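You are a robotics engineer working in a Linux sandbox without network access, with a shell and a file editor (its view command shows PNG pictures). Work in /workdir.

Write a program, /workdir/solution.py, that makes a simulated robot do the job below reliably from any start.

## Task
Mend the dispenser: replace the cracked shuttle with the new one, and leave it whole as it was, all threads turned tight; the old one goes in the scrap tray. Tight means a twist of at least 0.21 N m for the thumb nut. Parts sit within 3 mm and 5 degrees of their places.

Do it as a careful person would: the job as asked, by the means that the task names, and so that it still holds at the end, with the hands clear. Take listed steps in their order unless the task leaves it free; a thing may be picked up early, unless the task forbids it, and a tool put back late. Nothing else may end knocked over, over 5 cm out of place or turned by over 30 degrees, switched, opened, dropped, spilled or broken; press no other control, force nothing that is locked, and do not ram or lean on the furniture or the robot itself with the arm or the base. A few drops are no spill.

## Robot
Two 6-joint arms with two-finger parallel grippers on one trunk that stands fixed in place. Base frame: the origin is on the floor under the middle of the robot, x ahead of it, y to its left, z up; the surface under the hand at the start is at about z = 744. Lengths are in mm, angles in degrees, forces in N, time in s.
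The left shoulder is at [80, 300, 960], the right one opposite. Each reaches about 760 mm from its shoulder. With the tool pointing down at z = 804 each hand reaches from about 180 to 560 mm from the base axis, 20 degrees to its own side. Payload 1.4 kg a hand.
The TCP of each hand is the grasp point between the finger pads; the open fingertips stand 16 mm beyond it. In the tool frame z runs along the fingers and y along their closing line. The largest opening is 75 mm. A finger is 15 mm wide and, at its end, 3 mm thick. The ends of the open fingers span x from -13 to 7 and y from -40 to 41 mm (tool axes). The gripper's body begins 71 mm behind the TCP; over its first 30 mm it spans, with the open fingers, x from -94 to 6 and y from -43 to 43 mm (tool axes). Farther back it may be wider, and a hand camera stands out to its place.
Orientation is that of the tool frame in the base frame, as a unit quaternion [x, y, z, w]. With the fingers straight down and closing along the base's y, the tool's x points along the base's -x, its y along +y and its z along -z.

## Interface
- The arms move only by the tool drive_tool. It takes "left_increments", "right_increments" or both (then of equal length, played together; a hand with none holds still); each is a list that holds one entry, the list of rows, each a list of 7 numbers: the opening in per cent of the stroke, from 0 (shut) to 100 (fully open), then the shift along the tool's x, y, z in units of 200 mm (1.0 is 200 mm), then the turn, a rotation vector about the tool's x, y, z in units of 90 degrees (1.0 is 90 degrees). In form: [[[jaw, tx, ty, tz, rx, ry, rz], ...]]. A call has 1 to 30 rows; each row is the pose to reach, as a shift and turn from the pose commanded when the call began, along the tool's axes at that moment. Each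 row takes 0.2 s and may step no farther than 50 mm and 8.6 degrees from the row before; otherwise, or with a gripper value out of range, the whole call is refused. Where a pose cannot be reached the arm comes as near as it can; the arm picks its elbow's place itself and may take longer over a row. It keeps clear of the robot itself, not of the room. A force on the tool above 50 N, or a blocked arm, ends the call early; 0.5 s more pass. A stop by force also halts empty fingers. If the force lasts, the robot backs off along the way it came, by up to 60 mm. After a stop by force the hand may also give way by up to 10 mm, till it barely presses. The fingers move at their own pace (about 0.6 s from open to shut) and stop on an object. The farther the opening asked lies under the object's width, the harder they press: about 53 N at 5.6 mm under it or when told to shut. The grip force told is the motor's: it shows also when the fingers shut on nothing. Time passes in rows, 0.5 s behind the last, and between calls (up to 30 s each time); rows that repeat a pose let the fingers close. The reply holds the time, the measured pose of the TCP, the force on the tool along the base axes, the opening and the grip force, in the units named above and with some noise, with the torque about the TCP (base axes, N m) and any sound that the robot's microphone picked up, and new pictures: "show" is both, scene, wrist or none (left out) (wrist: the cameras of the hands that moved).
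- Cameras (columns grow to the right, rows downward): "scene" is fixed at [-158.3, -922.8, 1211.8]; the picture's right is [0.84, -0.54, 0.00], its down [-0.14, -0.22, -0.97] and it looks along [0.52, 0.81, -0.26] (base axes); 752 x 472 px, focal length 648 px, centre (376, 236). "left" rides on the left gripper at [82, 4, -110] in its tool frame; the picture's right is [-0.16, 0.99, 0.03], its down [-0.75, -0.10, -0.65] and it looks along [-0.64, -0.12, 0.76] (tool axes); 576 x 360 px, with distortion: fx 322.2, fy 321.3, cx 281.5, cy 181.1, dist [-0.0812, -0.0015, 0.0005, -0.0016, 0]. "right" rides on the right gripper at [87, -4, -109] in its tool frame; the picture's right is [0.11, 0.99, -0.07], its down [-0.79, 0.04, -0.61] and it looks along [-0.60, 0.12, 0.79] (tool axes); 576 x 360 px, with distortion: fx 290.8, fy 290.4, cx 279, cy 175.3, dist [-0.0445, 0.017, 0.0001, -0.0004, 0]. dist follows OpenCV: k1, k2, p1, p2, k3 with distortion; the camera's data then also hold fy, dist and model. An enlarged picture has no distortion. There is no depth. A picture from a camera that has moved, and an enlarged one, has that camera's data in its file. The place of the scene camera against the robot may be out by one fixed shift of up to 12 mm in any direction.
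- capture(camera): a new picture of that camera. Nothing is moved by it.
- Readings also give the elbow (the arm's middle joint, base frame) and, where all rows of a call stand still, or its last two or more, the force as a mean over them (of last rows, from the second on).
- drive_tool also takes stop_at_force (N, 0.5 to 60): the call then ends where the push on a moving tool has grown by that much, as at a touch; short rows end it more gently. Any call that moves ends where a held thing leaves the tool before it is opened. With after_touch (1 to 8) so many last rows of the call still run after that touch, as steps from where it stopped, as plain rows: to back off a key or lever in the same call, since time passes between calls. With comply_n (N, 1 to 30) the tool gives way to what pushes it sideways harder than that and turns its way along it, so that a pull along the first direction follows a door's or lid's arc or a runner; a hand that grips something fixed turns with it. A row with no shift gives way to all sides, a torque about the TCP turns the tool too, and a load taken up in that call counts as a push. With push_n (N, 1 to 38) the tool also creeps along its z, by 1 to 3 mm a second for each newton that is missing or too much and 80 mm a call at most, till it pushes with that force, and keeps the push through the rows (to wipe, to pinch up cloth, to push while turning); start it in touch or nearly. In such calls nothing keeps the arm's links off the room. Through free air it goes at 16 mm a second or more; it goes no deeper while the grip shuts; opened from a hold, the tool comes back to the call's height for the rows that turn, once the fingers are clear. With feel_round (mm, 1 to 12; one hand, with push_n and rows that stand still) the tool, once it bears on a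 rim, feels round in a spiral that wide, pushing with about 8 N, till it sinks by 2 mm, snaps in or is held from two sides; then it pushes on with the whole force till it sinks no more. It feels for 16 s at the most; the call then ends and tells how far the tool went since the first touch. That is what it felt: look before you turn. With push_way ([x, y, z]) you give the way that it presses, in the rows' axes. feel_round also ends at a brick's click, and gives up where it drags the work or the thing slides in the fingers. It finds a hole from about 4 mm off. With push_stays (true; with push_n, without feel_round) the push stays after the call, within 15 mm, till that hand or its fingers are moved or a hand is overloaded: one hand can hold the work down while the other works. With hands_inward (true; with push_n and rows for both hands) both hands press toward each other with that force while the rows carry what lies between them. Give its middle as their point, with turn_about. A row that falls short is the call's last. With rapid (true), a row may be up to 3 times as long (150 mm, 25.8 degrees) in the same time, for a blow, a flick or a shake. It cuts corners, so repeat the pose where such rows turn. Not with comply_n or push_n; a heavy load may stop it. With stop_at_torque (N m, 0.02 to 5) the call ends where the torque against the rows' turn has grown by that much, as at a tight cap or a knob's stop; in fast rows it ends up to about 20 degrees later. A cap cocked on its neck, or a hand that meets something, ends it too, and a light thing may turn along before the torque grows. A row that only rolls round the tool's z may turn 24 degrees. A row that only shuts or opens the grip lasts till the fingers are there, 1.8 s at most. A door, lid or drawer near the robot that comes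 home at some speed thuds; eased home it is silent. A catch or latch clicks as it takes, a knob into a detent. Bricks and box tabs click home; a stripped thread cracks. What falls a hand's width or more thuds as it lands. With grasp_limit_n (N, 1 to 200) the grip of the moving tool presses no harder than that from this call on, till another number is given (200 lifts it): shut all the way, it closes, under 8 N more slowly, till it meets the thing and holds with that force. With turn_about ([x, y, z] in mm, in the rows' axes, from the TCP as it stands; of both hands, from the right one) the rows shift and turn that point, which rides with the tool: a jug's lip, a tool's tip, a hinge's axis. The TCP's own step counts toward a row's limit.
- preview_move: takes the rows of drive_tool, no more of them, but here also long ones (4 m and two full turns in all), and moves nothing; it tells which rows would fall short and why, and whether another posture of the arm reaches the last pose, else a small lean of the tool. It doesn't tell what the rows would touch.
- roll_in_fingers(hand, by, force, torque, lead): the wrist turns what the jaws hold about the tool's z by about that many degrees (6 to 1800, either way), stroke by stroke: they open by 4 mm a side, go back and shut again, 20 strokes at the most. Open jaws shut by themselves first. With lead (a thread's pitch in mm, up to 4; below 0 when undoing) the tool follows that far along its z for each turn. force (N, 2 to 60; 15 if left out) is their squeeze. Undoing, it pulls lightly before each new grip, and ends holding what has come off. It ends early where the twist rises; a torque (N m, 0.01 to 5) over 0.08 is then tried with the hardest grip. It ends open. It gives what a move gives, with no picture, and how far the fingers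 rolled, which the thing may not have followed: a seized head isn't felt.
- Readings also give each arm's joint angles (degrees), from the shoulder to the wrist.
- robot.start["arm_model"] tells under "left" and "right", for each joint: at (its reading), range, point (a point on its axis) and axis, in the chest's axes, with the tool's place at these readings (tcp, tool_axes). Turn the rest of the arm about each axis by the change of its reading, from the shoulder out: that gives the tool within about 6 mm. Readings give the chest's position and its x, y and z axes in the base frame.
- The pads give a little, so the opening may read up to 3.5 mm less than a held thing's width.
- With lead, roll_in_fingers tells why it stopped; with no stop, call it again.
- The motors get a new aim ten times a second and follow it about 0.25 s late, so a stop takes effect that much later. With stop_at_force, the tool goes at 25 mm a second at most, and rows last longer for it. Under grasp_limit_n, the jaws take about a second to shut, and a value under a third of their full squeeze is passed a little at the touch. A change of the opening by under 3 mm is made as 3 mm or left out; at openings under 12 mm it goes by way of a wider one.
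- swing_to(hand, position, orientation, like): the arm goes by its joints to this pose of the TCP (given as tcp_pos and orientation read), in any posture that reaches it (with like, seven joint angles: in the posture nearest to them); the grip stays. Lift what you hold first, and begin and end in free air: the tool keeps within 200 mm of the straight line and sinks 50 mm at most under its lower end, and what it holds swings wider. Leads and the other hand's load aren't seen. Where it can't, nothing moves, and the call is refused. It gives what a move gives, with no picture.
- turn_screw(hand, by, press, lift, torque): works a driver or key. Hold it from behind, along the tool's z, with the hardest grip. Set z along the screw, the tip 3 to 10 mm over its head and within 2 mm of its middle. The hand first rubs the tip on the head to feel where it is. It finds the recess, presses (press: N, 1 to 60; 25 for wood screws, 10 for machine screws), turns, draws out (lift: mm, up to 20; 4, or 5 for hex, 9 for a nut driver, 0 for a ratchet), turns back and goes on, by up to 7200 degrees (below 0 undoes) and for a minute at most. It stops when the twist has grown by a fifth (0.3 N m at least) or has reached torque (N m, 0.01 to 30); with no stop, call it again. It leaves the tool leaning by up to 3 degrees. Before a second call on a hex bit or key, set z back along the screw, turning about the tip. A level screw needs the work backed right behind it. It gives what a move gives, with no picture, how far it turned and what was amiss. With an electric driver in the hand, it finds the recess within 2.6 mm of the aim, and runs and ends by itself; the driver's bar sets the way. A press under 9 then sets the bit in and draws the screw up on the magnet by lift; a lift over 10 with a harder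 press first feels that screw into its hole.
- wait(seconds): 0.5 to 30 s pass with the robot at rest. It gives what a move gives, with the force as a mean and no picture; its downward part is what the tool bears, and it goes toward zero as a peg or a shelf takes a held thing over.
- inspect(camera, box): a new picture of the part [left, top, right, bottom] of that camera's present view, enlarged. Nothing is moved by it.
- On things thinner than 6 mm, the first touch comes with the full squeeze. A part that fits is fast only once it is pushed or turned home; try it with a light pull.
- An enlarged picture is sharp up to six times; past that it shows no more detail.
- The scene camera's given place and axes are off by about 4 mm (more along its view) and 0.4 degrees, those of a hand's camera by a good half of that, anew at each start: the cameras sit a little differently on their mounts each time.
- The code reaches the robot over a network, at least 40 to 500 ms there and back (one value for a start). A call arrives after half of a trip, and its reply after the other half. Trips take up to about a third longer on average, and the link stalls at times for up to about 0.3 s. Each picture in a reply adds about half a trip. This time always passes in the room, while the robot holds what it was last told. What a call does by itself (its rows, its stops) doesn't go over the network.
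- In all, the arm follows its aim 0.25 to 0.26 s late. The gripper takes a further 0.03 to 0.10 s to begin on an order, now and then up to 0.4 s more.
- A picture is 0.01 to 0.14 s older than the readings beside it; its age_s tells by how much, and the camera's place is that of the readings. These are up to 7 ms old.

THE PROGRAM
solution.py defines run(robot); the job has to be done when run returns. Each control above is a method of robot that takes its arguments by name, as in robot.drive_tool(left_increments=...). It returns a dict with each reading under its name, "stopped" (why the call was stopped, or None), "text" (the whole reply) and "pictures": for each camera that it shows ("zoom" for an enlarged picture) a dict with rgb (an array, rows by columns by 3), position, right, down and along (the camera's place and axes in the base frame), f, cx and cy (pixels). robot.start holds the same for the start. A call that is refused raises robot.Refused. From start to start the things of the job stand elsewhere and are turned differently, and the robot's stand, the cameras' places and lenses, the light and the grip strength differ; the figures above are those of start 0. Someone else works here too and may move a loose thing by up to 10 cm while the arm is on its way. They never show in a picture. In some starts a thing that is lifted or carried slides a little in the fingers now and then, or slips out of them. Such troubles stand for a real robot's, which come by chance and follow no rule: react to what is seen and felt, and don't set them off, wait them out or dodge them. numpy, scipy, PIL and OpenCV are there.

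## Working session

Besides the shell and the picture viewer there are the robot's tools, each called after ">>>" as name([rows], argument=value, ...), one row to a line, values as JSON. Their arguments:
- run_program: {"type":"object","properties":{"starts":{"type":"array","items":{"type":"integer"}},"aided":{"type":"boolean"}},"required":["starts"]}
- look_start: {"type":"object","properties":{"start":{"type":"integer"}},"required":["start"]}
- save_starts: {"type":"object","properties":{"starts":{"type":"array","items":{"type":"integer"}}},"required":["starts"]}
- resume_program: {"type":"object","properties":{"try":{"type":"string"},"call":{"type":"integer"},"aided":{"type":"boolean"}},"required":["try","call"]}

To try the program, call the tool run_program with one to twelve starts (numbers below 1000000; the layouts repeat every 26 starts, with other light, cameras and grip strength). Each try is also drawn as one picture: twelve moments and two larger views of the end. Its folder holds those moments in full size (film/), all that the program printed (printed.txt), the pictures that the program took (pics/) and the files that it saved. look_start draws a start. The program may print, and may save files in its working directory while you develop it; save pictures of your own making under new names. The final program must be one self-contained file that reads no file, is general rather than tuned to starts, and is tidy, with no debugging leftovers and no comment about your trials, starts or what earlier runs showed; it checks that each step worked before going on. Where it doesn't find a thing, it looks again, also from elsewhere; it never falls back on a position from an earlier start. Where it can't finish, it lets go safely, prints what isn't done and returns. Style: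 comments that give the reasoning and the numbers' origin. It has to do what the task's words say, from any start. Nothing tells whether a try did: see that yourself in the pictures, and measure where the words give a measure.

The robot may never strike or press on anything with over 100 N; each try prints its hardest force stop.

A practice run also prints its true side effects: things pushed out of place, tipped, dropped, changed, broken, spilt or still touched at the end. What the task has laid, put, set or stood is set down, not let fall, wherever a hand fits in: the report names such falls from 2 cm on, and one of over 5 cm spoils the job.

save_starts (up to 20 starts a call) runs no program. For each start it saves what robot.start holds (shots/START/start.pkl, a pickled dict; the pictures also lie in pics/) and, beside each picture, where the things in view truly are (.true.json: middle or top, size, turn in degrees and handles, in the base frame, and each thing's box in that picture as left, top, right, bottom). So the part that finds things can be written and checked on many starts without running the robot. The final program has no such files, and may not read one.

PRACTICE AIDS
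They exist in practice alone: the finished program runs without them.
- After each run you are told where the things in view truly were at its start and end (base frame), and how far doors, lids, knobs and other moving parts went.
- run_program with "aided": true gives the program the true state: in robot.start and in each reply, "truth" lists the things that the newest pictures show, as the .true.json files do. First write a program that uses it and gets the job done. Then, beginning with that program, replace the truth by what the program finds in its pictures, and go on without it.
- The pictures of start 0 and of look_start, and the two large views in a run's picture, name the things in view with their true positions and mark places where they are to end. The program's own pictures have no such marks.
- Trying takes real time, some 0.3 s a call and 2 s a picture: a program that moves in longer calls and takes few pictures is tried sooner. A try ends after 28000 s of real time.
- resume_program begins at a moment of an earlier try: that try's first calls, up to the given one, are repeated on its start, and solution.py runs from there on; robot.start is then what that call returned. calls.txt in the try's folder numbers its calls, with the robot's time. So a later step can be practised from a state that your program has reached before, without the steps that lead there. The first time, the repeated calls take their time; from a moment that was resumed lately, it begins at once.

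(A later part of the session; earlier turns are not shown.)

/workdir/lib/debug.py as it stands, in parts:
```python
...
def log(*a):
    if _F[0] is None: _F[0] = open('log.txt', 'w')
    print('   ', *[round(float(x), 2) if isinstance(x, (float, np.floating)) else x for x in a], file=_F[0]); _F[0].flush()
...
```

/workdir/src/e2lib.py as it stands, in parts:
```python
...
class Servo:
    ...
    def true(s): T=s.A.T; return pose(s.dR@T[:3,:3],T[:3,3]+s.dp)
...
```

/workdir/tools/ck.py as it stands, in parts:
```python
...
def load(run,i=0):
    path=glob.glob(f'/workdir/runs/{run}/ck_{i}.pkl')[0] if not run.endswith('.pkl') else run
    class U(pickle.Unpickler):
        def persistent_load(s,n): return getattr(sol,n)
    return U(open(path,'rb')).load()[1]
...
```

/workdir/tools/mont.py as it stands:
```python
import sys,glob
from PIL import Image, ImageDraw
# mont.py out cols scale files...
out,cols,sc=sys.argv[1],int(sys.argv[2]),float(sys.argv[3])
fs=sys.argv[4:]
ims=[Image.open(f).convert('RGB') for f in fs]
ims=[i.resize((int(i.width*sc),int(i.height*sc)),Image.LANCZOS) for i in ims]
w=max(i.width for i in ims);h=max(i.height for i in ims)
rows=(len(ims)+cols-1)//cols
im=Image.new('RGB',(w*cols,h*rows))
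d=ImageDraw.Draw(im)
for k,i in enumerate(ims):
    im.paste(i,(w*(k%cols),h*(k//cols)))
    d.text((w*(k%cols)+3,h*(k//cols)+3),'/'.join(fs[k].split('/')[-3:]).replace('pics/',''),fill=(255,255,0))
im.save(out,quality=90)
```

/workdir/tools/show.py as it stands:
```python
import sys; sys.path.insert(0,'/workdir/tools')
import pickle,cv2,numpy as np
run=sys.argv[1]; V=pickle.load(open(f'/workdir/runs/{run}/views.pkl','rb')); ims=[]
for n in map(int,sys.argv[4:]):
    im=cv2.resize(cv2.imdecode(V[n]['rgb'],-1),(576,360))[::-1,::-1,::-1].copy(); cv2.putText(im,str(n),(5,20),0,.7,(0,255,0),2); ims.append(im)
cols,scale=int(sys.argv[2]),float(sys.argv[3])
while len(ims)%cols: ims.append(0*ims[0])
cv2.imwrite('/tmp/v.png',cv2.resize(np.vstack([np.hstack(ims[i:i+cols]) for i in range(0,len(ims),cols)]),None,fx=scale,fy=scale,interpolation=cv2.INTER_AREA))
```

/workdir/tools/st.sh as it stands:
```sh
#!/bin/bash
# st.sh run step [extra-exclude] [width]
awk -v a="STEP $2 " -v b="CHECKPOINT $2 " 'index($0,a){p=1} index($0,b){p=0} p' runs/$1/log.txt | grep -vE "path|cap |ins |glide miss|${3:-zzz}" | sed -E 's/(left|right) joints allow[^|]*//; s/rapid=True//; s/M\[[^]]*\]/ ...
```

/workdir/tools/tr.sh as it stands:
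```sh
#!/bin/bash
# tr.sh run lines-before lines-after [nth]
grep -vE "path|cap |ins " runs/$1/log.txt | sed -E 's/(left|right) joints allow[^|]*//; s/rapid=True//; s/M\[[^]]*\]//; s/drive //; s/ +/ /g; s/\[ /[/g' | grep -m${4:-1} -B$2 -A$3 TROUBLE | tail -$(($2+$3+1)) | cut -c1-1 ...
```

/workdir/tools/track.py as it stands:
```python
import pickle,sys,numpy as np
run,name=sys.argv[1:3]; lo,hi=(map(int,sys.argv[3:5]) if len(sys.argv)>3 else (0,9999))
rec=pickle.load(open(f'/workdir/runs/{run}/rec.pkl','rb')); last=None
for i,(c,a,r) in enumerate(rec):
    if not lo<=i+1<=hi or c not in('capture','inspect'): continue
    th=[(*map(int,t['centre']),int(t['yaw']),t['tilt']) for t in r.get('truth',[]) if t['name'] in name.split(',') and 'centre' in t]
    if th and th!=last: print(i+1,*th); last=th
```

View /tmp/m.jpg

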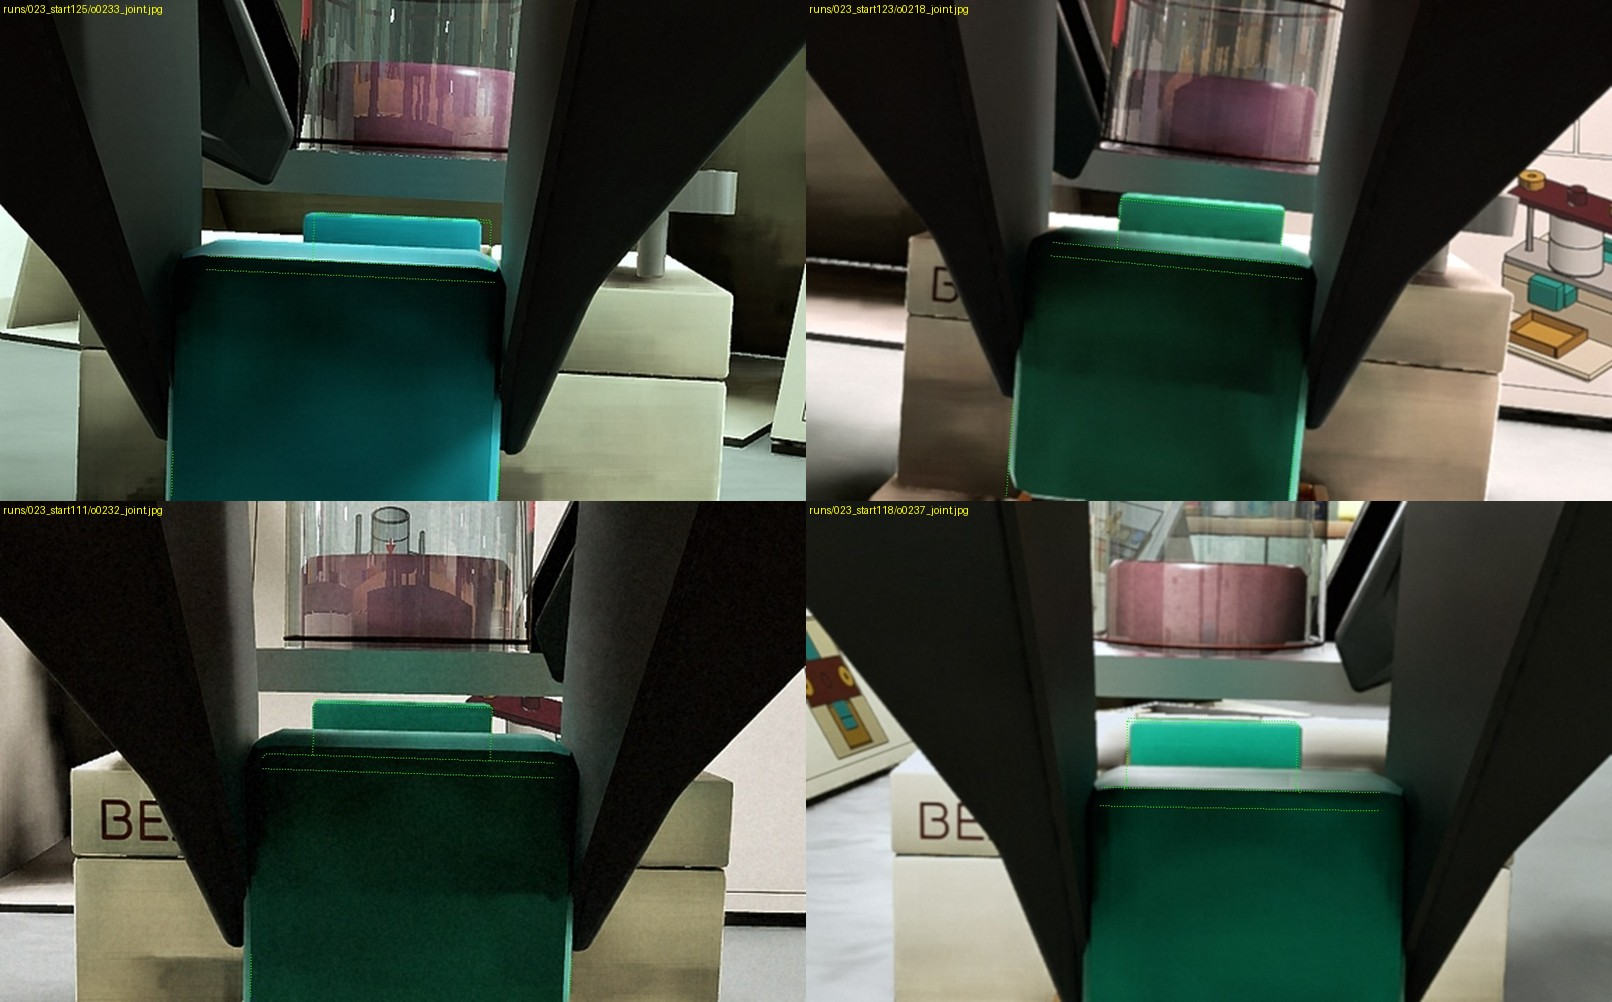

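```bash
cd /workdir && bash tools/st.sh 023_start120 4 | grep -E "refine|note|PLAN|votes|look|ENTER|SLIDE|TROUBLE" | head -30; echo; echo == 108; bash tools/tr.sh 023_start108 16 3 1; echo ...; bash tools/tr.sh 023_start108 14 2 2
```

```text
 PLAN 0.69 right tilt 12.0 [0. 2.35 21.41] (array([434. , 8. , 735.3]), -125.42537512577057)
 note new shuttle 0.88 (array([467.79, -43.14, 734.57]), 80.4893559398967)
 votes 108.6
 votes 46.4
 refine new shuttle 0.85 [-0.55 -1.45 -1.7 1.47 -0.28 -0.29]
 refine new shuttle 0.93 [-0.17 0.51 0.47 -0.03 -0.17 0.03]
 PLAN 0.88 right tilt 45.0 [-0. -58.73 23.2 ] None
 note new shuttle 0.95 (array([434.9 , 5.95, 732.93]), -125.37191799358904)
 votes 110.2
 votes 51.4
 refine new shuttle 0.81 [-0.42 -0.25 0.65 -0.46 -0.56 -0.16]
 refine new shuttle 0.84 [-1.29 2.11 -0.45 -0.05 -0.09 1.2 ]
 look right 0.81 res [1.68 -3.1 3. -0.68 0.74 -0.13] moved [3.87 0.13]
 look left 0.89 res [3.63 2.15 1.27 0.2 0.11 0.5 ] moved [4.97 0.5 ]
 look left 0.83 res [3.6 2.92 -0.25 0.13 0.38 0.18] moved [4.83 0.18]
 look left 0.85 res [3.93 1.91 -0.3 0.32 0.45 0.51] moved [4.81 0.51]
 look left 0.87 res [3.01 2.57 -1.22 0.13 0.4 0.1 ] moved [4.05 0.1 ]
 look left 0.89 res [2.88 1.64 -1.62 0.18 0.39 0. ] moved [3.34 0. ]
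 refine new shuttle 0.85 [0.43 5.8 -1.19 1.34 0.11 -1.04]
 look right 0.76 res [3.78 -3.19 2.24 -0.58 1.63 1.14] moved [2.8 1.14]
 refine hopper 0.87 [-1.26 0. -1.89 0. 0.95 0. ]
 look left 0.9 res [2.81 2.86 -1.45 0.04 0.39 -0.2 ] moved [3.89 0.2 ]
 refine new shuttle 0.69 [-1.14 2.29 0.92 0.74 0.51 0.34]
 ENTER 0 2 10.04
 ENTER 0 2 13.09
 SLIDE 31.73 0 17.91
 SLIDE 31.73 1.2 17.61
 SLIDE 31.73 2.5 17.12
 SLIDE -0.06 0 0.86
 SLIDE -14.0 0 -0.13

== 108
 refine hopper 0.93 [0.36 -0. -0.04 -0. -0.08 0. ]
 GAP True 0.04
 look left 0.85 res [3.34 1.82 -1.9 0.51 0.33 -0.83] moved [3.22 0.83]
 refine new shuttle 0.9 [0.38 1.26 1.74 -0.6 -0.28 -0. ]
 JOINT [0.39 -0.14 0.49 0.32 -0.06 0.03]
 #240 R 6r t589.6 p[319.9,153.1,853.9] F[-0.3,-0.9,-1.0] w32.2 g59.7 
 glide miss [1. 0.51 0.76 0.14 -0.01 -0.14]
 #241 R 6r t591.7 p[322.6,153.1,853.9] F[-4.2,-9.2,-1.7] w32.2 g59.7 
 glide miss [-1.71 0.51 0.79 0.2 -0.14 0.12]
 #242 R 7r t594.2 p[320.0,152.2,852.9] F[-0.8,-1.9,-1.4] w32.2 g60.3 
 glide miss [0.9 1.43 1.74 0.17 -0. -0.25]
 #243 R 8r t596.8 p[322.0,153.8,852.2] F[-3.1,-9.6,-0.6] w32.2 g59.6 
 glide miss [-1.09 -0.16 2.47 -0.08 0.07 0.16]
 #244 R 7r t599.1 p[310.8,151.8,853.7] F[2.4,6.1,-0.1] w32.2 g60.3 
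 glide miss [0.08 -0.63 -0.11 0.09 -0.16 0.09]
 SLIDE -14.0 0 0.07
 TROUBLE fitting the new shuttle the right hand does not get to its aim
 #245 L 11r t602.5 p[459.7,226.2,816.7] F[-2.2,0.3,0.1] w53.3 g59.6 
 glide miss [1.44 -1.08 0. -0.15 0.28 0.34]
 #246 L 2r t604.0 p[459.4,226.7,816.6] F[0.0,0.1,-0.7] w67.3 g0.0 
...
 glide miss [1.14 -1.3 -0.74 -0.72 0.57 0.52]
 #312 L 2r t729.8 p[460.3,227.1,819.5] F[0.8,0.1,0.6] w68.1 g0.1 
 #313 L 4r t731.6 p[448.8,271.7,839.9] F[-2.4,-3.3,-0.2] w68.1 g0.1 
 #314 L 11r t734.8 p[256.1,388.8,1018.9] F[1.2,-0.1,-0.6] w68.1 g0.2 
 #315 R 8r t737.4 p[406.7,172.9,813.4] F[0.5,0.1,0.9] w32.4 g60.4 
 glide miss [1.24 0.28 0.07 0.42 -0.39 -0.27]
 SLIDE 88.0 0 1.27
 #316 R 10r t740.3 p[411.9,173.7,813.7] F[-0.9,0.0,0.0] w32.4 g60.2 
 glide miss [0.05 0.46 -0.7 0.06 -0.21 -0.03]
 #317 R 2r t741.8 p[410.0,174.5,813.7] F[-0.7,-3.0,0.2] w51.4 g0.1 
 #318 R 3r t743.4 p[399.9,173.9,846.6] F[2.5,6.0,-1.4] w51.4 g0.1 
 look right 0.88 res [2.74 -0.86 -1.93 -0.05 -0.34 0.03] moved [2.88 0.03]
 refine new shuttle 0.85 [0.86 -2.35 -0.17 -0.02 0. 0.32]
 HOME -2.51
 TROUBLE fitting the new shuttle the new shuttle isn't home
 EXCHANGE 0.64 right 1 66 0
 #320 R 30r t751.4 p[223.2,-374.9,1024.4] F[-2.3,2.9,-4.5] w51.4 g0.0 
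```

```bash
cd /workdir && echo == 111; bash tools/tr.sh 023_start111 9 12 1; python3 tools/track.py 023_start111 shuttle 0 230; echo == 126;  bash tools/tr.sh 023_start126 8 10 2; echo == 116;  bash tools/tr.sh 023_start116 12 8 1
```

```text
== 111
 EXCHANGE 1.0 right 1 66 0
 PLAN 0.91 left tilt 45.0 [-0. -61.43 23.2 ] None
 #179 L 7r t401.0 p[435.5,7.1,808.3] F[5.6,-4.7,-2.2] w60.0 g0.0 
 note new shuttle 0.0 None
 refine new shuttle 0.44 [-3.89 6.54 15.4 -0.63 -0.82 1.51]
 #181 L 1r t402.1 p[438.5,5.7,813.0] F[-1.2,1.0,-1.6] w60.0 g0.0 
 #182 L 9r t404.5 p[441.6,4.6,784.4] F[-3.9,2.6,-0.1] w60.0 g0.0 
 glide miss [0.39 -0.11 -1.91 0.02 -0.07 0.08]
 refine new shuttle 0.55 [-1.1 -9.14 2.02 -1.78 -0.08 1.1 ]
 TROUBLE fitting the new shuttle the new shuttle lies otherwise than it seemed
 #184 L 4r t406.2 p[440.2,5.8,824.9] F[-0.5,0.4,-1.7] w60.0 g0.1 
 EXCHANGE 1.0 right 1 66 0
 #185 L 21r t411.4 p[258.3,391.2,1027.4] F[-2.1,-1.8,-3.4] w60.0 g0.0 
 #186 R 19r t415.8 p[352.4,12.2,904.1] F[-6.7,-7.0,-2.3] w74.9 g0.0 
 #188 R 5r t417.6 p[382.1,-99.0,901.3] F[6.5,5.5,0.3] w74.9 g0.0 
 #190 R 4r t419.4 p[456.0,-166.6,881.8] F[6.4,2.6,0.9] w74.9 g0.1 
 note new shuttle 0.98 (array([409.69, -13.28, 732.56]), -143.7426813492937)
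 votes 341.0
 votes 240.4
 PLAN 0.91 left tilt 45.0 [-0. -61.43 23.2 ] None
 #192 R 14r t424.1 p[261.6,-392.2,1023.3] F[2.5,-0.8,2.1] w74.9 g0.1 
 #193 L 17r t428.1 p[382.2,29.2,811.0] F[-0.3,0.8,3.3] w60.0 g0.1 
6 (482, -33, 754, -140, 0)
180 (418, -18, 754, -144, 0)
201 (411, -12, 787, -144, 2)
203 (405, 143, 803, -92, 5)
230 (434, 146, 809, -92, 0)
== 126
 CHECKPOINT 3 call 195 real 698.95
 STEP 4 fitting the new shuttle
 EXCHANGE 0.89 right 1 61 0
 PLAN 0.42 left tilt 37.0 [-0. -9.54 20.99] (array([498. , -16. , 741.87]), -103.4674669516731)
 #196 L 5r t428.1 p[550.3,-9.5,803.7] F[2.0,-1.1,2.0] w56.6 g0.1 
 note new shuttle 0.97 (array([484.51, -32.35, 747.23]), -144.94053359395767)
 votes 130.4
 votes 75.4
 TROUBLE fitting the new shuttle the new shuttle lies otherwise than it seemed
 EXCHANGE 0.89 right 1 61 0
 #198 L 30r t435.8 p[284.5,276.7,1127.5] F[0.6,-1.2,-0.2] w56.6 g0.1 
 #199 L 7r t437.8 p[244.3,385.0,1035.0] F[0.5,-1.3,2.8] w56.6 g0.1 
 #200 R 18r t442.0 p[384.4,5.5,938.7] F[-5.8,-4.7,-2.2] w74.9 g0.1 
 #202 R 5r t443.7 p[381.6,-99.0,914.9] F[5.3,3.5,1.2] w74.9 g0.1 
 #204 R 4r t445.2 p[452.5,-170.1,892.8] F[-7.7,-1.9,-1.3] w74.9 g0.1 
 note new shuttle 0.96 (array([485.83, -32.15, 740.23]), -144.69736317010853)
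 votes 281.4
 votes 174.2
 PLAN 0.6 left tilt 26.0 [-0. -6.4 21.56] (array([498. , -16. , 741.87]), -103.4674669516731)
== 116
 glide miss [-0.75 1.01 -0.4 -0. -0. 0. ]
 LIFT 3.0 -0.4 12.72
 look right 0.84 res [-4.4 3.12 -1.85 -0.48 0.17 1.19] moved [6.09 1.19]
 #230 R 6r t505.4 p[430.4,250.1,839.7] F[4.2,5.3,-6.3] w48.1 g59.0 
 glide miss [0.33 0.62 0.57 -0.18 -0.17 -0.35]
 LIFT 3.0 0.48 12.83
 look right 0.85 res [-4.89 2.87 -2.15 -0.47 0.05 1.85] moved [6.84 1.85]
 refine new shuttle 0.67 [0.22 1.15 -5.5 -4.22 0.26 -0.24]
 #232 L 9r t507.3 p[282.0,311.4,833.9] F[2.0,-1.5,0.0] w29.7 g59.3 left hand out of reach, approached as far as the arm can: row 3 (row 3: t
 #233 swing L like=[-8.4, -25.5, 0.0, 165.1, 3.2, 79.1, -13.7] t508.1 p[279.3,310.8,831.8] F[3.4,1.0,-1.4] w29.7 g59.5 
 #234 L 7r t508.9 p[278.6,311.1,831.6] F[0.8,-0.6,-0.9] w29.7 g58.7 left hand out of reach, approached as far as the arm can: row 1 (row 1: 
 #235 swing L like=[-8.4, -25.2, 0.0, 165.1, 3.8, 79.1, -13.8] t509.8 p[276.4,310.6,830.3] F[-1.2,1.2,0.7] w29.7 g58.9 
 TROUBLE fitting the new shuttle the left arm stopped: it fell short
 #236 R 13r t513.0 p[429.1,250.5,824.5] F[-0.6,-1.2,-1.0] w48.1 g59.4 
 glide miss [2.29 0.7 1.34 0.33 -0.09 -0.84]
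 #237 R 2r t514.3 p[429.0,249.5,823.8] F[1.1,1.3,-1.1] w63.0 g0.1 
 #238 R 4r t515.7 p[421.3,204.6,838.8] F[3.0,4.3,-2.1] w63.0 g0.1 
 #239 R 29r t522.2 p[258.5,-394.0,1022.5] F[0.5,0.0,1.4] w63.0 g0.1 
 #240 L 1r t523.7 p[269.7,309.2,830.1] F[1.2,0.5,-5.1] w29.7 g58.9 
 #241 L 19r t528.6 p[336.5,182.3,804.7] F[-1.9,-1.0,1.0] w29.7 g59.6 
 #242 L 6r t530.5 p[337.0,183.6,793.8] F[-0.4,-0.5,-0.7] w29.7 g58.2 
```

```bash
cd /workdir && python3 tools/show.py 023_start111 2 1 180 183 194 197 && cp /tmp/v.png /tmp/v1.png; bash tools/st.sh 023_start111 4 | head -14; ls runs/023_start120/o02*; python3 tools/mont.py /tmp/m.jpg 2 0.62 runs/023_start120/o0{19,20,21,22}*new.jpg
```

```text
 STEP 4 fitting the new shuttle
 EXCHANGE 1.0 right 1 66 0
 PLAN 0.91 left tilt 45.0 [-0. -61.43 23.2 ] None
 #179 L 7r t401.0 p[435.5,7.1,808.3] F[5.6,-4.7,-2.2] w60.0 g0.0 
 note new shuttle 0.0 None
 refine new shuttle 0.44 [-3.89 6.54 15.4 -0.63 -0.82 1.51]
 #181 L 1r t402.1 p[438.5,5.7,813.0] F[-1.2,1.0,-1.6] w60.0 g0.0 
 #182 L 9r t404.5 p[441.6,4.6,784.4] F[-3.9,2.6,-0.1] w60.0 g0.0 
 refine new shuttle 0.55 [-1.1 -9.14 2.02 -1.78 -0.08 1.1 ]
 TROUBLE fitting the new shuttle the new shuttle lies otherwise than it seemed
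 #184 L 4r t406.2 p[440.2,5.8,824.9] F[-0.5,0.4,-1.7] w60.0 g0.1 
 EXCHANGE 1.0 right 1 66 0
 #185 L 21r t411.4 p[258.3,391.2,1027.4] F[-2.1,-1.8,-3.4] w60.0 g0.0 
 #186 R 19r t415.8 p[352.4,12.2,904.1] F[-6.7,-7.0,-2.3] w74.9 g0.0 
runs/023_start120/o0213_new.jpg
runs/023_start120/o0218_hop.jpg
runs/023_start120/o0221_joint.jpg
runs/023_start120/o0221_new.jpg
runs/023_start120/o0257_new.jpg
runs/023_start120/o0261_new.jpgTraceback (most recent call last):
  File "/workdir/tools/mont.py", line 6, in <module>
    ims=[Image.open(f).convert('RGB') for f in fs]
         ~~~~~~~~~~^^^
    fp = builtins.open(filename, "rb")
FileNotFoundError: [Errno 2] No such file or directory: 'runs/023_start120/o020*new.jpg'
```

View /tmp/v1.png

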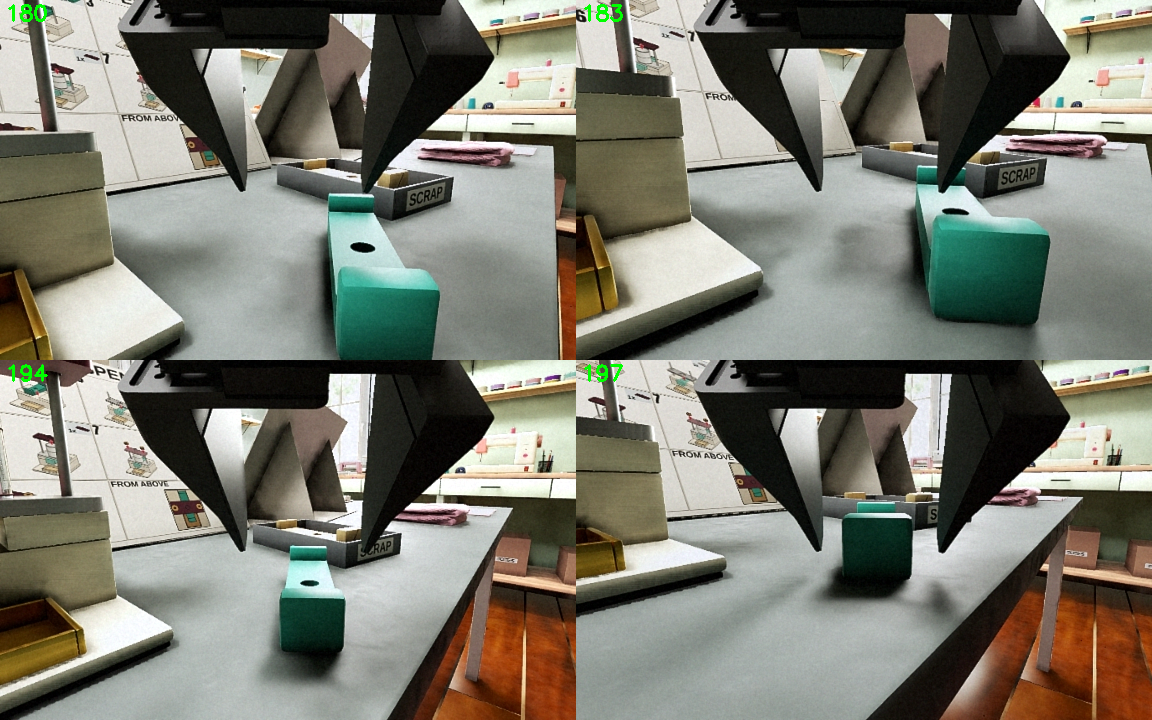

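View /tmp/m.jpg

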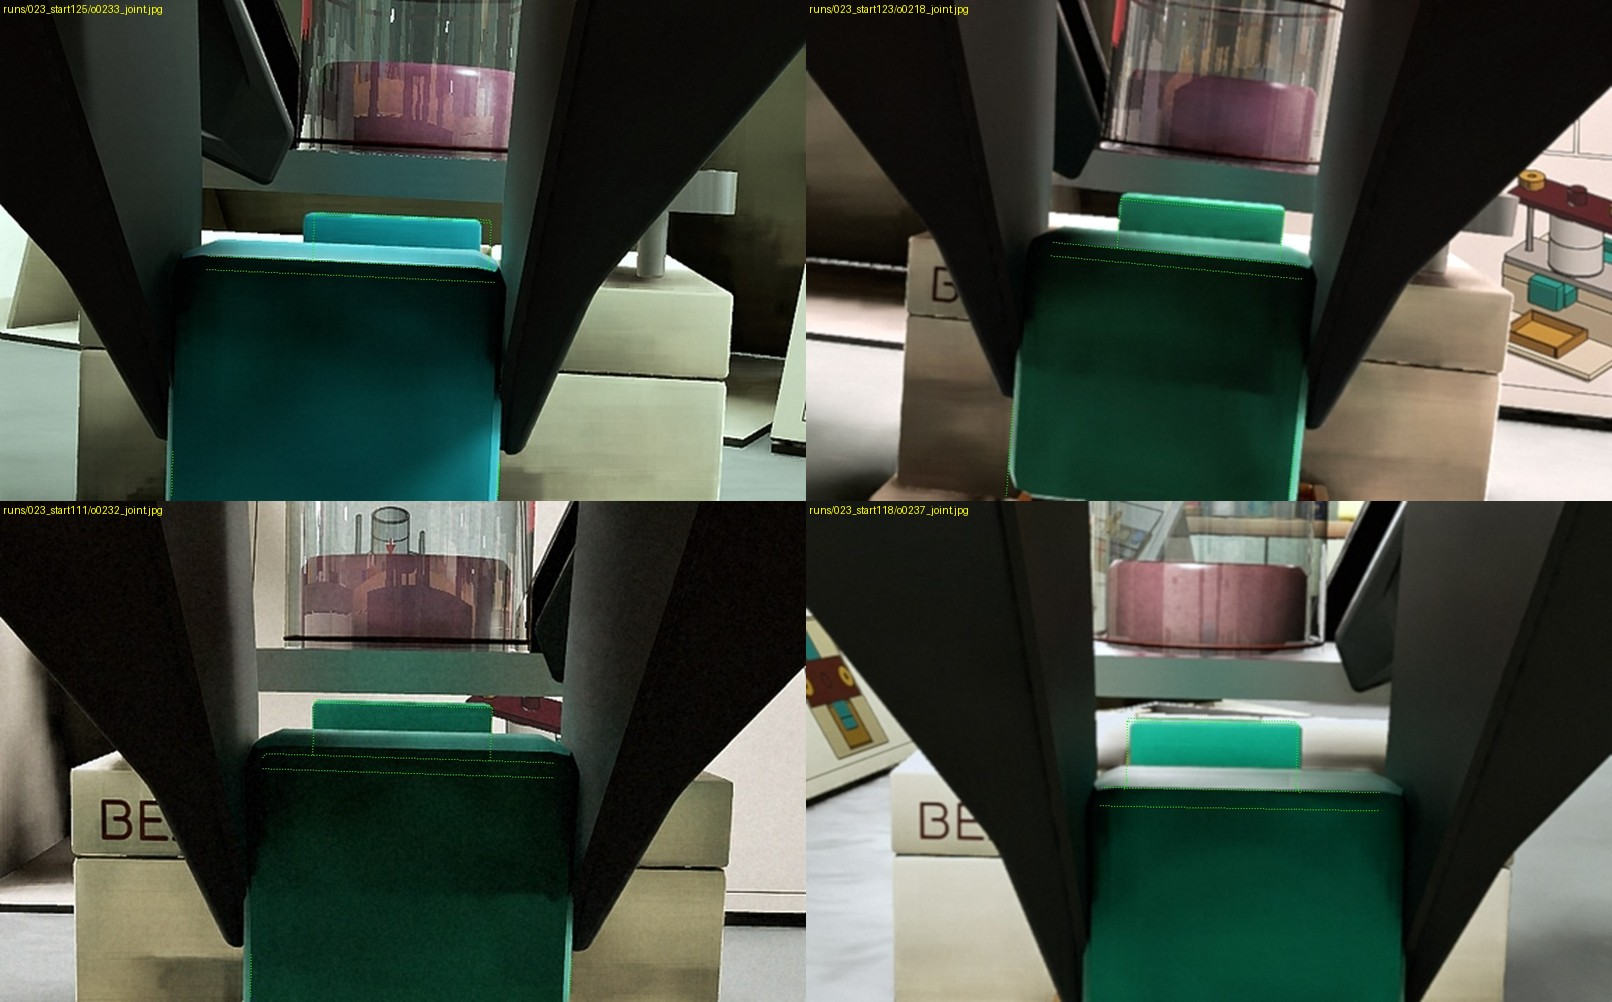

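```bash
cd /workdir && for r in runs/01[2-9]* runs/02*; do if grep -q "left the tool" $r/log.txt 2>/dev/null; then echo $r $(awk '/STEP/{s=$0} /^ *#[0-9]+ .*left the tool/{print s, $1, $2, $3, $4, $7}' $r/log.txt | tr -s ' ' | tr '\n' ';'); fi; done; ls -d runs/01[2-9]* runs/02* | sed 's/.*start//' | sort -n | uniq | wc -l; python3 tools/mont.py /tmp/m.jpg 2 0.62 runs/023_start120/o0{213,221}_new.jpg
```

```text
runs/020_start110 STEP 5 putting back the first nut #238 drive L 7r p[507.1,137.2,928.1];
runs/020_start112 STEP 1 taking off the first nut #70 drive L 12r p[402.6,215.9,945.9];
runs/022_start122 STEP 1 taking off the first nut #78 drive L 15r p[579.3,230.0,919.1];
runs/023_start126 STEP 2 taking off the second nut #122 drive L 2r p[514.1,101.3,938.1];
runs/023_start127 STEP 4 fitting the new shuttle #190 drive L 21r p[447.0,40.8,957.5];
runs/023_start128 STEP 3 scrapping the cracked shuttle #184 drive L 20r p[345.3,150.3,827.6];
49
```

View /tmp/m.jpg

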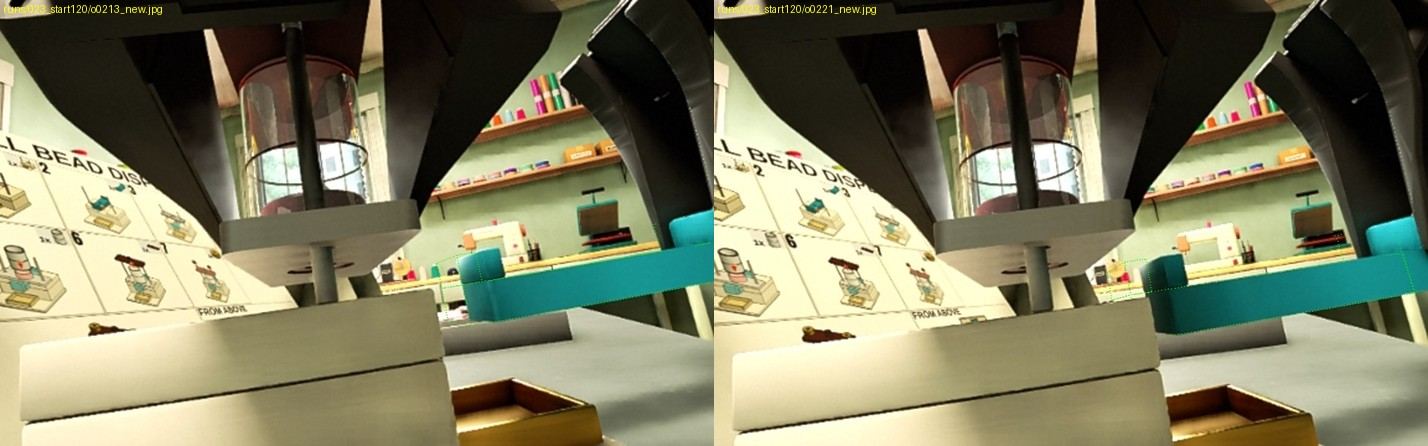

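```bash
cd /workdir && cat > tools/intray.py <<'E'
import pickle,sys,glob,re,numpy as np
np.set_printoptions(precision=1,suppress=True,linewidth=200)
for run in sorted(sum((glob.glob(f'/workdir/runs/{p}') for p in sys.argv[1:]),[])):
    try: rec=pickle.load(open(run+'/rec.pkl','rb'))
    except Exception: continue
    L=open(run+'/log.txt').read().split('\n'); n=0; out=[]
    for l in L:
        m=re.match(r'\s*#(\d+)',l)
        if m: n=int(m[1])
        if 'refine scrap tray' in l:
            th={t['name']:t for t in rec[n-1][2].get('truth',[]) if 'centre' in t}
            s=''
            if 'scrap tray' in th and 'cracked shuttle' in th:
                t,c=th['scrap tray'],th['cracked shuttle']; a=np.radians(c['yaw']); d=np.array(c['centre'],float)-t['centre']
                s=f"true(side,fwd,up) {np.array([d[0]*np.cos(a)+d[1]*np.sin(a),-d[0]*np.sin(a)+d[1]*np.cos(a),d[2]])} yaw {(c['yaw']-t['yaw']+90)%180-90:.0f} tilt {c['tilt']} {t['size']}"
            print(run[-12:],n,re.sub(' +',' ',l.split('tray')[1]),s)
        if 'meets some' in l: print('      MEETS')
E
python3 tools/intray.py '022*' '023*' '020*'
```

```text
020_start105 147  0.89 [ 5.25 -0.78 9.59 0.42 -0.52 -0.17] true(side,fwd,up) [-8.4 -5.1 34. ] yaw -24 tilt 9 [102.0, 181.0, 29.0]
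020_start106 184  0.82 [-0. 12.98 5.1 0.36 0.15 -1.09] true(side,fwd,up) [-2.7 -2.4 42. ] yaw -11 tilt 1 [102.0, 164.0, 30.0]
020_start107 151  0.9 [ 1.87 1.97 -0.64 -0.46 -0.06 -0.57] true(side,fwd,up) [-12.8 -14.3  49. ] yaw 0 tilt 9 [109.0, 161.0, 30.0]
020_start108 159  0.8 [ 3.03 10.06 -1.51 0.56 0.86 -0.39] true(side,fwd,up) [ 22.5 -16.   62. ] yaw 1 tilt 7 [119.0, 166.0, 28.0]
020_start109 156  0.9 [ 6.36 7.24 8.54 0.07 -0.37 0.6 ] true(side,fwd,up) [  4.9 -15.5  41. ] yaw -24 tilt 8 [107.0, 179.0, 31.0]
020_start109 175  0.86 [-4.44 1.36 -9.99 -0.52 -0.03 -0.86] true(side,fwd,up) [ 4.6 -5.6 54. ] yaw 0 tilt 1 [107.0, 179.0, 31.0]
020_start110 155  0.75 [-0.76 -1.36 -1.47 0.1 0.07 -0.83] true(side,fwd,up) [-9.2 -7.2 52. ] yaw 2 tilt 7 [117.0, 177.0, 29.0]
020_start113 152  0.71 [-12.12 -1.96 2.15 -0.67 1.01 0.08] true(side,fwd,up) [-15.8  -2.6  54. ] yaw 1 tilt 8 [117.0, 178.0, 28.0]
020_start114 185  0.85 [-4.3 3.75 6.5 0.52 0.58 -0.36] true(side,fwd,up) [-3.2 -6.4 39. ] yaw 0 tilt 1 [115.0, 178.0, 31.0]
020_start115 174  0.53 [15.22 -4.54 0.21 -0.2 0.58 -0.22] true(side,fwd,up) [ 6.7 -9.6 50. ] yaw -1 tilt 7 [114.0, 165.0, 30.0]
020_start117 161  0.82 [ 4.37 -2.24 -4.53 0.01 -0.34 -1.06] true(side,fwd,up) [-5.5 -7.1 54. ] yaw -11 tilt 8 [116.0, 182.0, 28.0]
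022_start108 169  0.68 [ 2.22 6.32 -4.47 0.18 -0.43 0.11] true(side,fwd,up) [  0.9 -17.2  70. ] yaw 2 tilt 7 [119.0, 166.0, 28.0]
022_start110 160  0.76 [-0.94 8.12 -0.43 0.4 -0.06 0.26] true(side,fwd,up) [-7.6 -9.3 55. ] yaw 0 tilt 10 [117.0, 177.0, 29.0]
022_start111 161  0.86 [ 1.29 -4.52 8.32 -0.25 0.33 -0.41] true(side,fwd,up) [-14.4  -9.2  44. ] yaw 0 tilt 8 [107.0, 178.0, 28.0]
022_start112 166  0.75 [12.52 -6.78 -7.59 -0.02 0.89 -0.45] true(side,fwd,up) [ 15.  -11.3  61. ] yaw -10 tilt 6 [103.0, 174.0, 29.0]
022_start118 155  0.89 [14.29 -6.84 0.3 -0.01 0.57 -0.27] true(side,fwd,up) [16.  -5.9 51. ] yaw 0 tilt 8 [115.0, 157.0, 29.0]
022_start119 161  0.68 [1.78 1.34 0.76 0.02 0.09 0.45] true(side,fwd,up) [-10.3  -7.4  52. ] yaw -1 tilt 9 [110.0, 163.0, 30.0]
022_start120 149  0.97 [ 2.37 1.91 -5.83 -0.53 -0.17 -0.47] true(side,fwd,up) [ -1.4 -19.2  64. ] yaw 0 tilt 9 [109.0, 184.0, 30.0]
022_start122 207  0.59 [-7.89 8.96 -3.38 -0.46 0.34 -0.16] true(side,fwd,up) [  3.6 -19.8  35. ] yaw 0 tilt 3 [108.0, 161.0, 32.0]
      MEETS
022_start122 216  0.6 [-6.05 2.88 -1.95 0.49 0.08 -0.43] true(side,fwd,up) [ -3.  -12.5  37. ] yaw -1 tilt 1 [108.0, 161.0, 32.0]
      MEETS
022_start123 151  0.8 [ 2.08 0.39 -0.62 0.31 -0.01 0.34] true(side,fwd,up) [-1.4 -7.9 53. ] yaw 1 tilt 7 [112.0, 172.0, 29.0]
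022_start124 148  0.8 [13.07 -6.68 -5.22 0.6 0.37 -0.45] true(side,fwd,up) [ 13.7 -11.2  51. ] yaw 0 tilt 7 [102.0, 174.0, 30.0]
023_start108 178  0.79 [-1.25 0.71 2.75 -0.05 0.44 0.07] true(side,fwd,up) [-2.8 -6.1 49. ] yaw -24 tilt 11 [119.0, 166.0, 28.0]
023_start108 188  0.86 [ 2.29 1.89 0.62 -0.2 -0.64 0.36] true(side,fwd,up) [4.2 7.4 6. ] yaw -25 tilt 0 [119.0, 166.0, 28.0]
023_start111 168  0.86 [ 0.37 -3.04 7.33 -0.12 0.55 -0.04] true(side,fwd,up) [-16.8  -7.7  44. ] yaw 0 tilt 9 [107.0, 178.0, 28.0]
023_start111 178  0.89 [ 1.99 -2.97 -1.04 0.14 0.3 0.01] true(side,fwd,up) [-9.4  1.1  5. ] yaw 0 tilt 0 [107.0, 178.0, 28.0]
023_start118 172  0.94 [-0.14 0.41 3.48 -0.14 0.46 -0.23] true(side,fwd,up) [-2.3 -8.3 45. ] yaw 0 tilt 2 [115.0, 157.0, 29.0]
023_start118 180  0.83 [ 1.78 -2.32 0.45 0.16 0.46 0.07] true(side,fwd,up) [-10.7  -2.8   4. ] yaw 0 tilt 0 [115.0, 157.0, 29.0]
023_start121 203  0.8 [-0.82 2.07 -0.76 -0.06 -0.5 -0.14] true(side,fwd,up) [ -1.4 -11.6  50. ] yaw -1 tilt 1 [113.0, 163.0, 30.0]
      MEETS
023_start121 236  0.79 [-2.86 3.99 -3.18 0.03 -1.23 -0.14] true(side,fwd,up) [ 3.3 -3.9 48. ] yaw 0 tilt 4 [113.0, 163.0, 30.0]
      MEETS
023_start121 271  0.79 [-1.51 -3.04 -3.87 -0.26 0.02 -0.4 ] true(side,fwd,up) [ 2.5 -1.7 47. ] yaw 1 tilt 4 [113.0, 163.0, 30.0]
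023_start121 281  0.86 [-1.68 1.14 0.12 -0.08 -0.32 0.31] true(side,fwd,up) [ 8.8 -8.4  5. ] yaw 0 tilt 0 [113.0, 163.0, 30.0]
023_start122 186  0.76 [ 2.98 -1.41 8.54 -0.01 -0.09 1.45] true(side,fwd,up) [ 1.7 -7.4 40. ] yaw 1 tilt 12 [108.0, 161.0, 32.0]
      MEETS
023_start122 218  0.82 [ 3.7 -3.41 7.92 -0.21 0.18 0.96] true(side,fwd,up) [ 14.6 -11.6  32. ] yaw 1 tilt 16 [108.0, 161.0, 32.0]
023_start122 227  0.92 [-1.12 -0.95 -2.1 0.15 0.62 -0.93] true(side,fwd,up) [9.3 4.1 3. ] yaw 2 tilt 0 [108.0, 161.0, 32.0]
023_start123 151  0.82 [-2.05 1. -0.5 0.53 0.39 -0.27] true(side,fwd,up) [-0.2 -7.  54. ] yaw 0 tilt 8 [112.0, 172.0, 29.0]
023_start123 159  0.85 [ 1.17 -1.59 0.11 -0.24 -0.29 0.22] true(side,fwd,up) [-12.    0.4   4. ] yaw 0 tilt 0 [112.0, 172.0, 29.0]
023_start123 171  0.85 [-0.86 0.41 0.8 0.05 0.13 -0.33] true(side,fwd,up) [-9.2 -5.7 48. ] yaw 0 tilt 7 [112.0, 172.0, 29.0]
023_start123 179  0.86 [ 0.75 -0.38 -0.93 -0.13 -0.23 0.22] true(side,fwd,up) [-9.1 -1.7  4. ] yaw 0 tilt 0 [112.0, 172.0, 29.0]
023_start127 155  0.73 [-2.24 -1.98 5.74 -0.33 0.62 0.13] true(side,fwd,up) [-2.5 -4.3 47. ] yaw 0 tilt 8 [105.0, 170.0, 29.0]
023_start127 163  0.75 [ 1.86 -0.31 0.99 0.17 0.46 0.34] true(side,fwd,up) [12.9 -5.3  4. ] yaw -1 tilt 0 [105.0, 170.0, 29.0]
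```

```bash
cd /workdir && bash tools/tr.sh 023_start122 26 3 1; python3 tools/track.py 023_start122 "cracked shuttle,scrap tray" 170 230; python3 tools/mont.py /tmp/m.jpg 2 0.62 runs/023_start122/o018[2-6]*.jpg
```

```text
 #176 L 9r t383.6 p[481.0,373.0,801.5] F[-0.6,-0.1,-0.2] w29.4 g51.3 
 glide miss [2.33 -0.22 3.19 -0.74 -0.49 0.08]
 SLIDE -14.0 0 -0.84
 look right 0.85 res [0.67 0.11 -1.8 -0.24 0.36 0.96] moved [0.97 0.96]
 refine cracked shuttle 0.94 [1.2 -0.66 0.26 0.58 0.39 -0.41]
 #178 R 14r t387.3 p[486.6,224.9,834.3] F[1.8,4.6,-0.8] w47.9 g51.1 
 glide miss [-0.04 0.3 -0.98 0.54 -0.11 -0.36]
 #179 R 2r t388.5 p[485.4,225.9,834.3] F[-2.0,-2.7,0.2] w62.8 g0.0 
 #180 R 4r t389.8 p[441.4,210.2,849.4] F[5.0,10.5,-3.5] w62.8 g0.1 
 #181 R 30r t396.5 p[218.9,-370.8,1025.7] F[1.6,0.7,-0.4] w62.8 g0.0 
 #182 R 4r t397.8 p[251.3,-390.5,1025.1] F[-2.8,2.7,-3.7] w62.8 g0.1 
 PLAN 0.86 left tilt 47.85 [0.32 -56.57 20.37] None
 #183 L 1r t400.9 p[480.0,372.9,801.0] F[0.6,-0.6,0.8] w29.4 g51.1 
 #184 L 30r t408.4 p[620.3,41.1,999.9] F[4.9,-1.9,-0.3] w29.4 g51.0 
 #185 L 18r t412.6 p[464.3,-63.2,821.5] F[-5.0,4.6,0.2] w29.4 g50.9 
 refine cracked shuttle 0.86 [0.2 -1.21 4.03 3.6 0.15 -0.13]
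 refine scrap tray 0.76 [2.98 -1.41 8.54 -0.01 -0.09 1.45]
 #187 L 7r t414.9 p[472.4,-54.0,817.0] F[0.9,-0.9,-1.3] w29.4 g50.6 
 glide miss [4.93 -2.2 4.09 -0.55 -0.9 0.13]
 #188 L 6r t416.7 p[475.8,-53.6,817.2] F[0.0,0.2,-1.0] w29.4 g50.4 
 glide miss [1.49 -2.64 3.89 -0.56 -0.66 -0.03]
 #189 L 7r t418.7 p[476.6,-57.0,820.2] F[-4.0,3.6,-0.3] w29.4 g50.6 
 glide miss [0.6 0.72 0.89 -0.23 -0.08 0.19]
 #190 L 3r t419.9 p[478.5,-58.3,800.9] F[-0.3,-1.2,0.1] w29.4 g51.4 
 #191 L 8r t422.0 p[485.4,-64.4,795.8] F[-0.7,1.3,1.6] w29.4 g51.8 
 glide miss [-8.23 7.73 -14.28 1.8 2.12 -0.02]
 TROUBLE scrapping the cracked shuttle the cracked shuttle meets something on its way down
 #192 L 4r t423.7 p[484.2,-63.9,835.1] F[-0.8,1.3,-1.9] w29.4 g51.1 
 #193 L 4r t425.1 p[486.3,-85.9,816.9] F[-3.2,4.0,0.9] w29.4 g50.5 
 #194 L 6r t426.9 p[491.1,-89.5,814.1] F[-1.1,1.6,1.7] w29.4 g50.8 
177 (502, 321, 801, -163, 1) (516, -92, 759, -127, 0)
186 (509, -89, 799, -126, 12) (516, -92, 759, -127, 0)
211 (287, 403, 987, -65, 42) (516, -92, 759, -127, 0)
218 (498, -97, 791, -126, 16) (516, -92, 759, -127, 0)
227 (514, -102, 762, -125, 0) (516, -92, 759, -127, 0)
```

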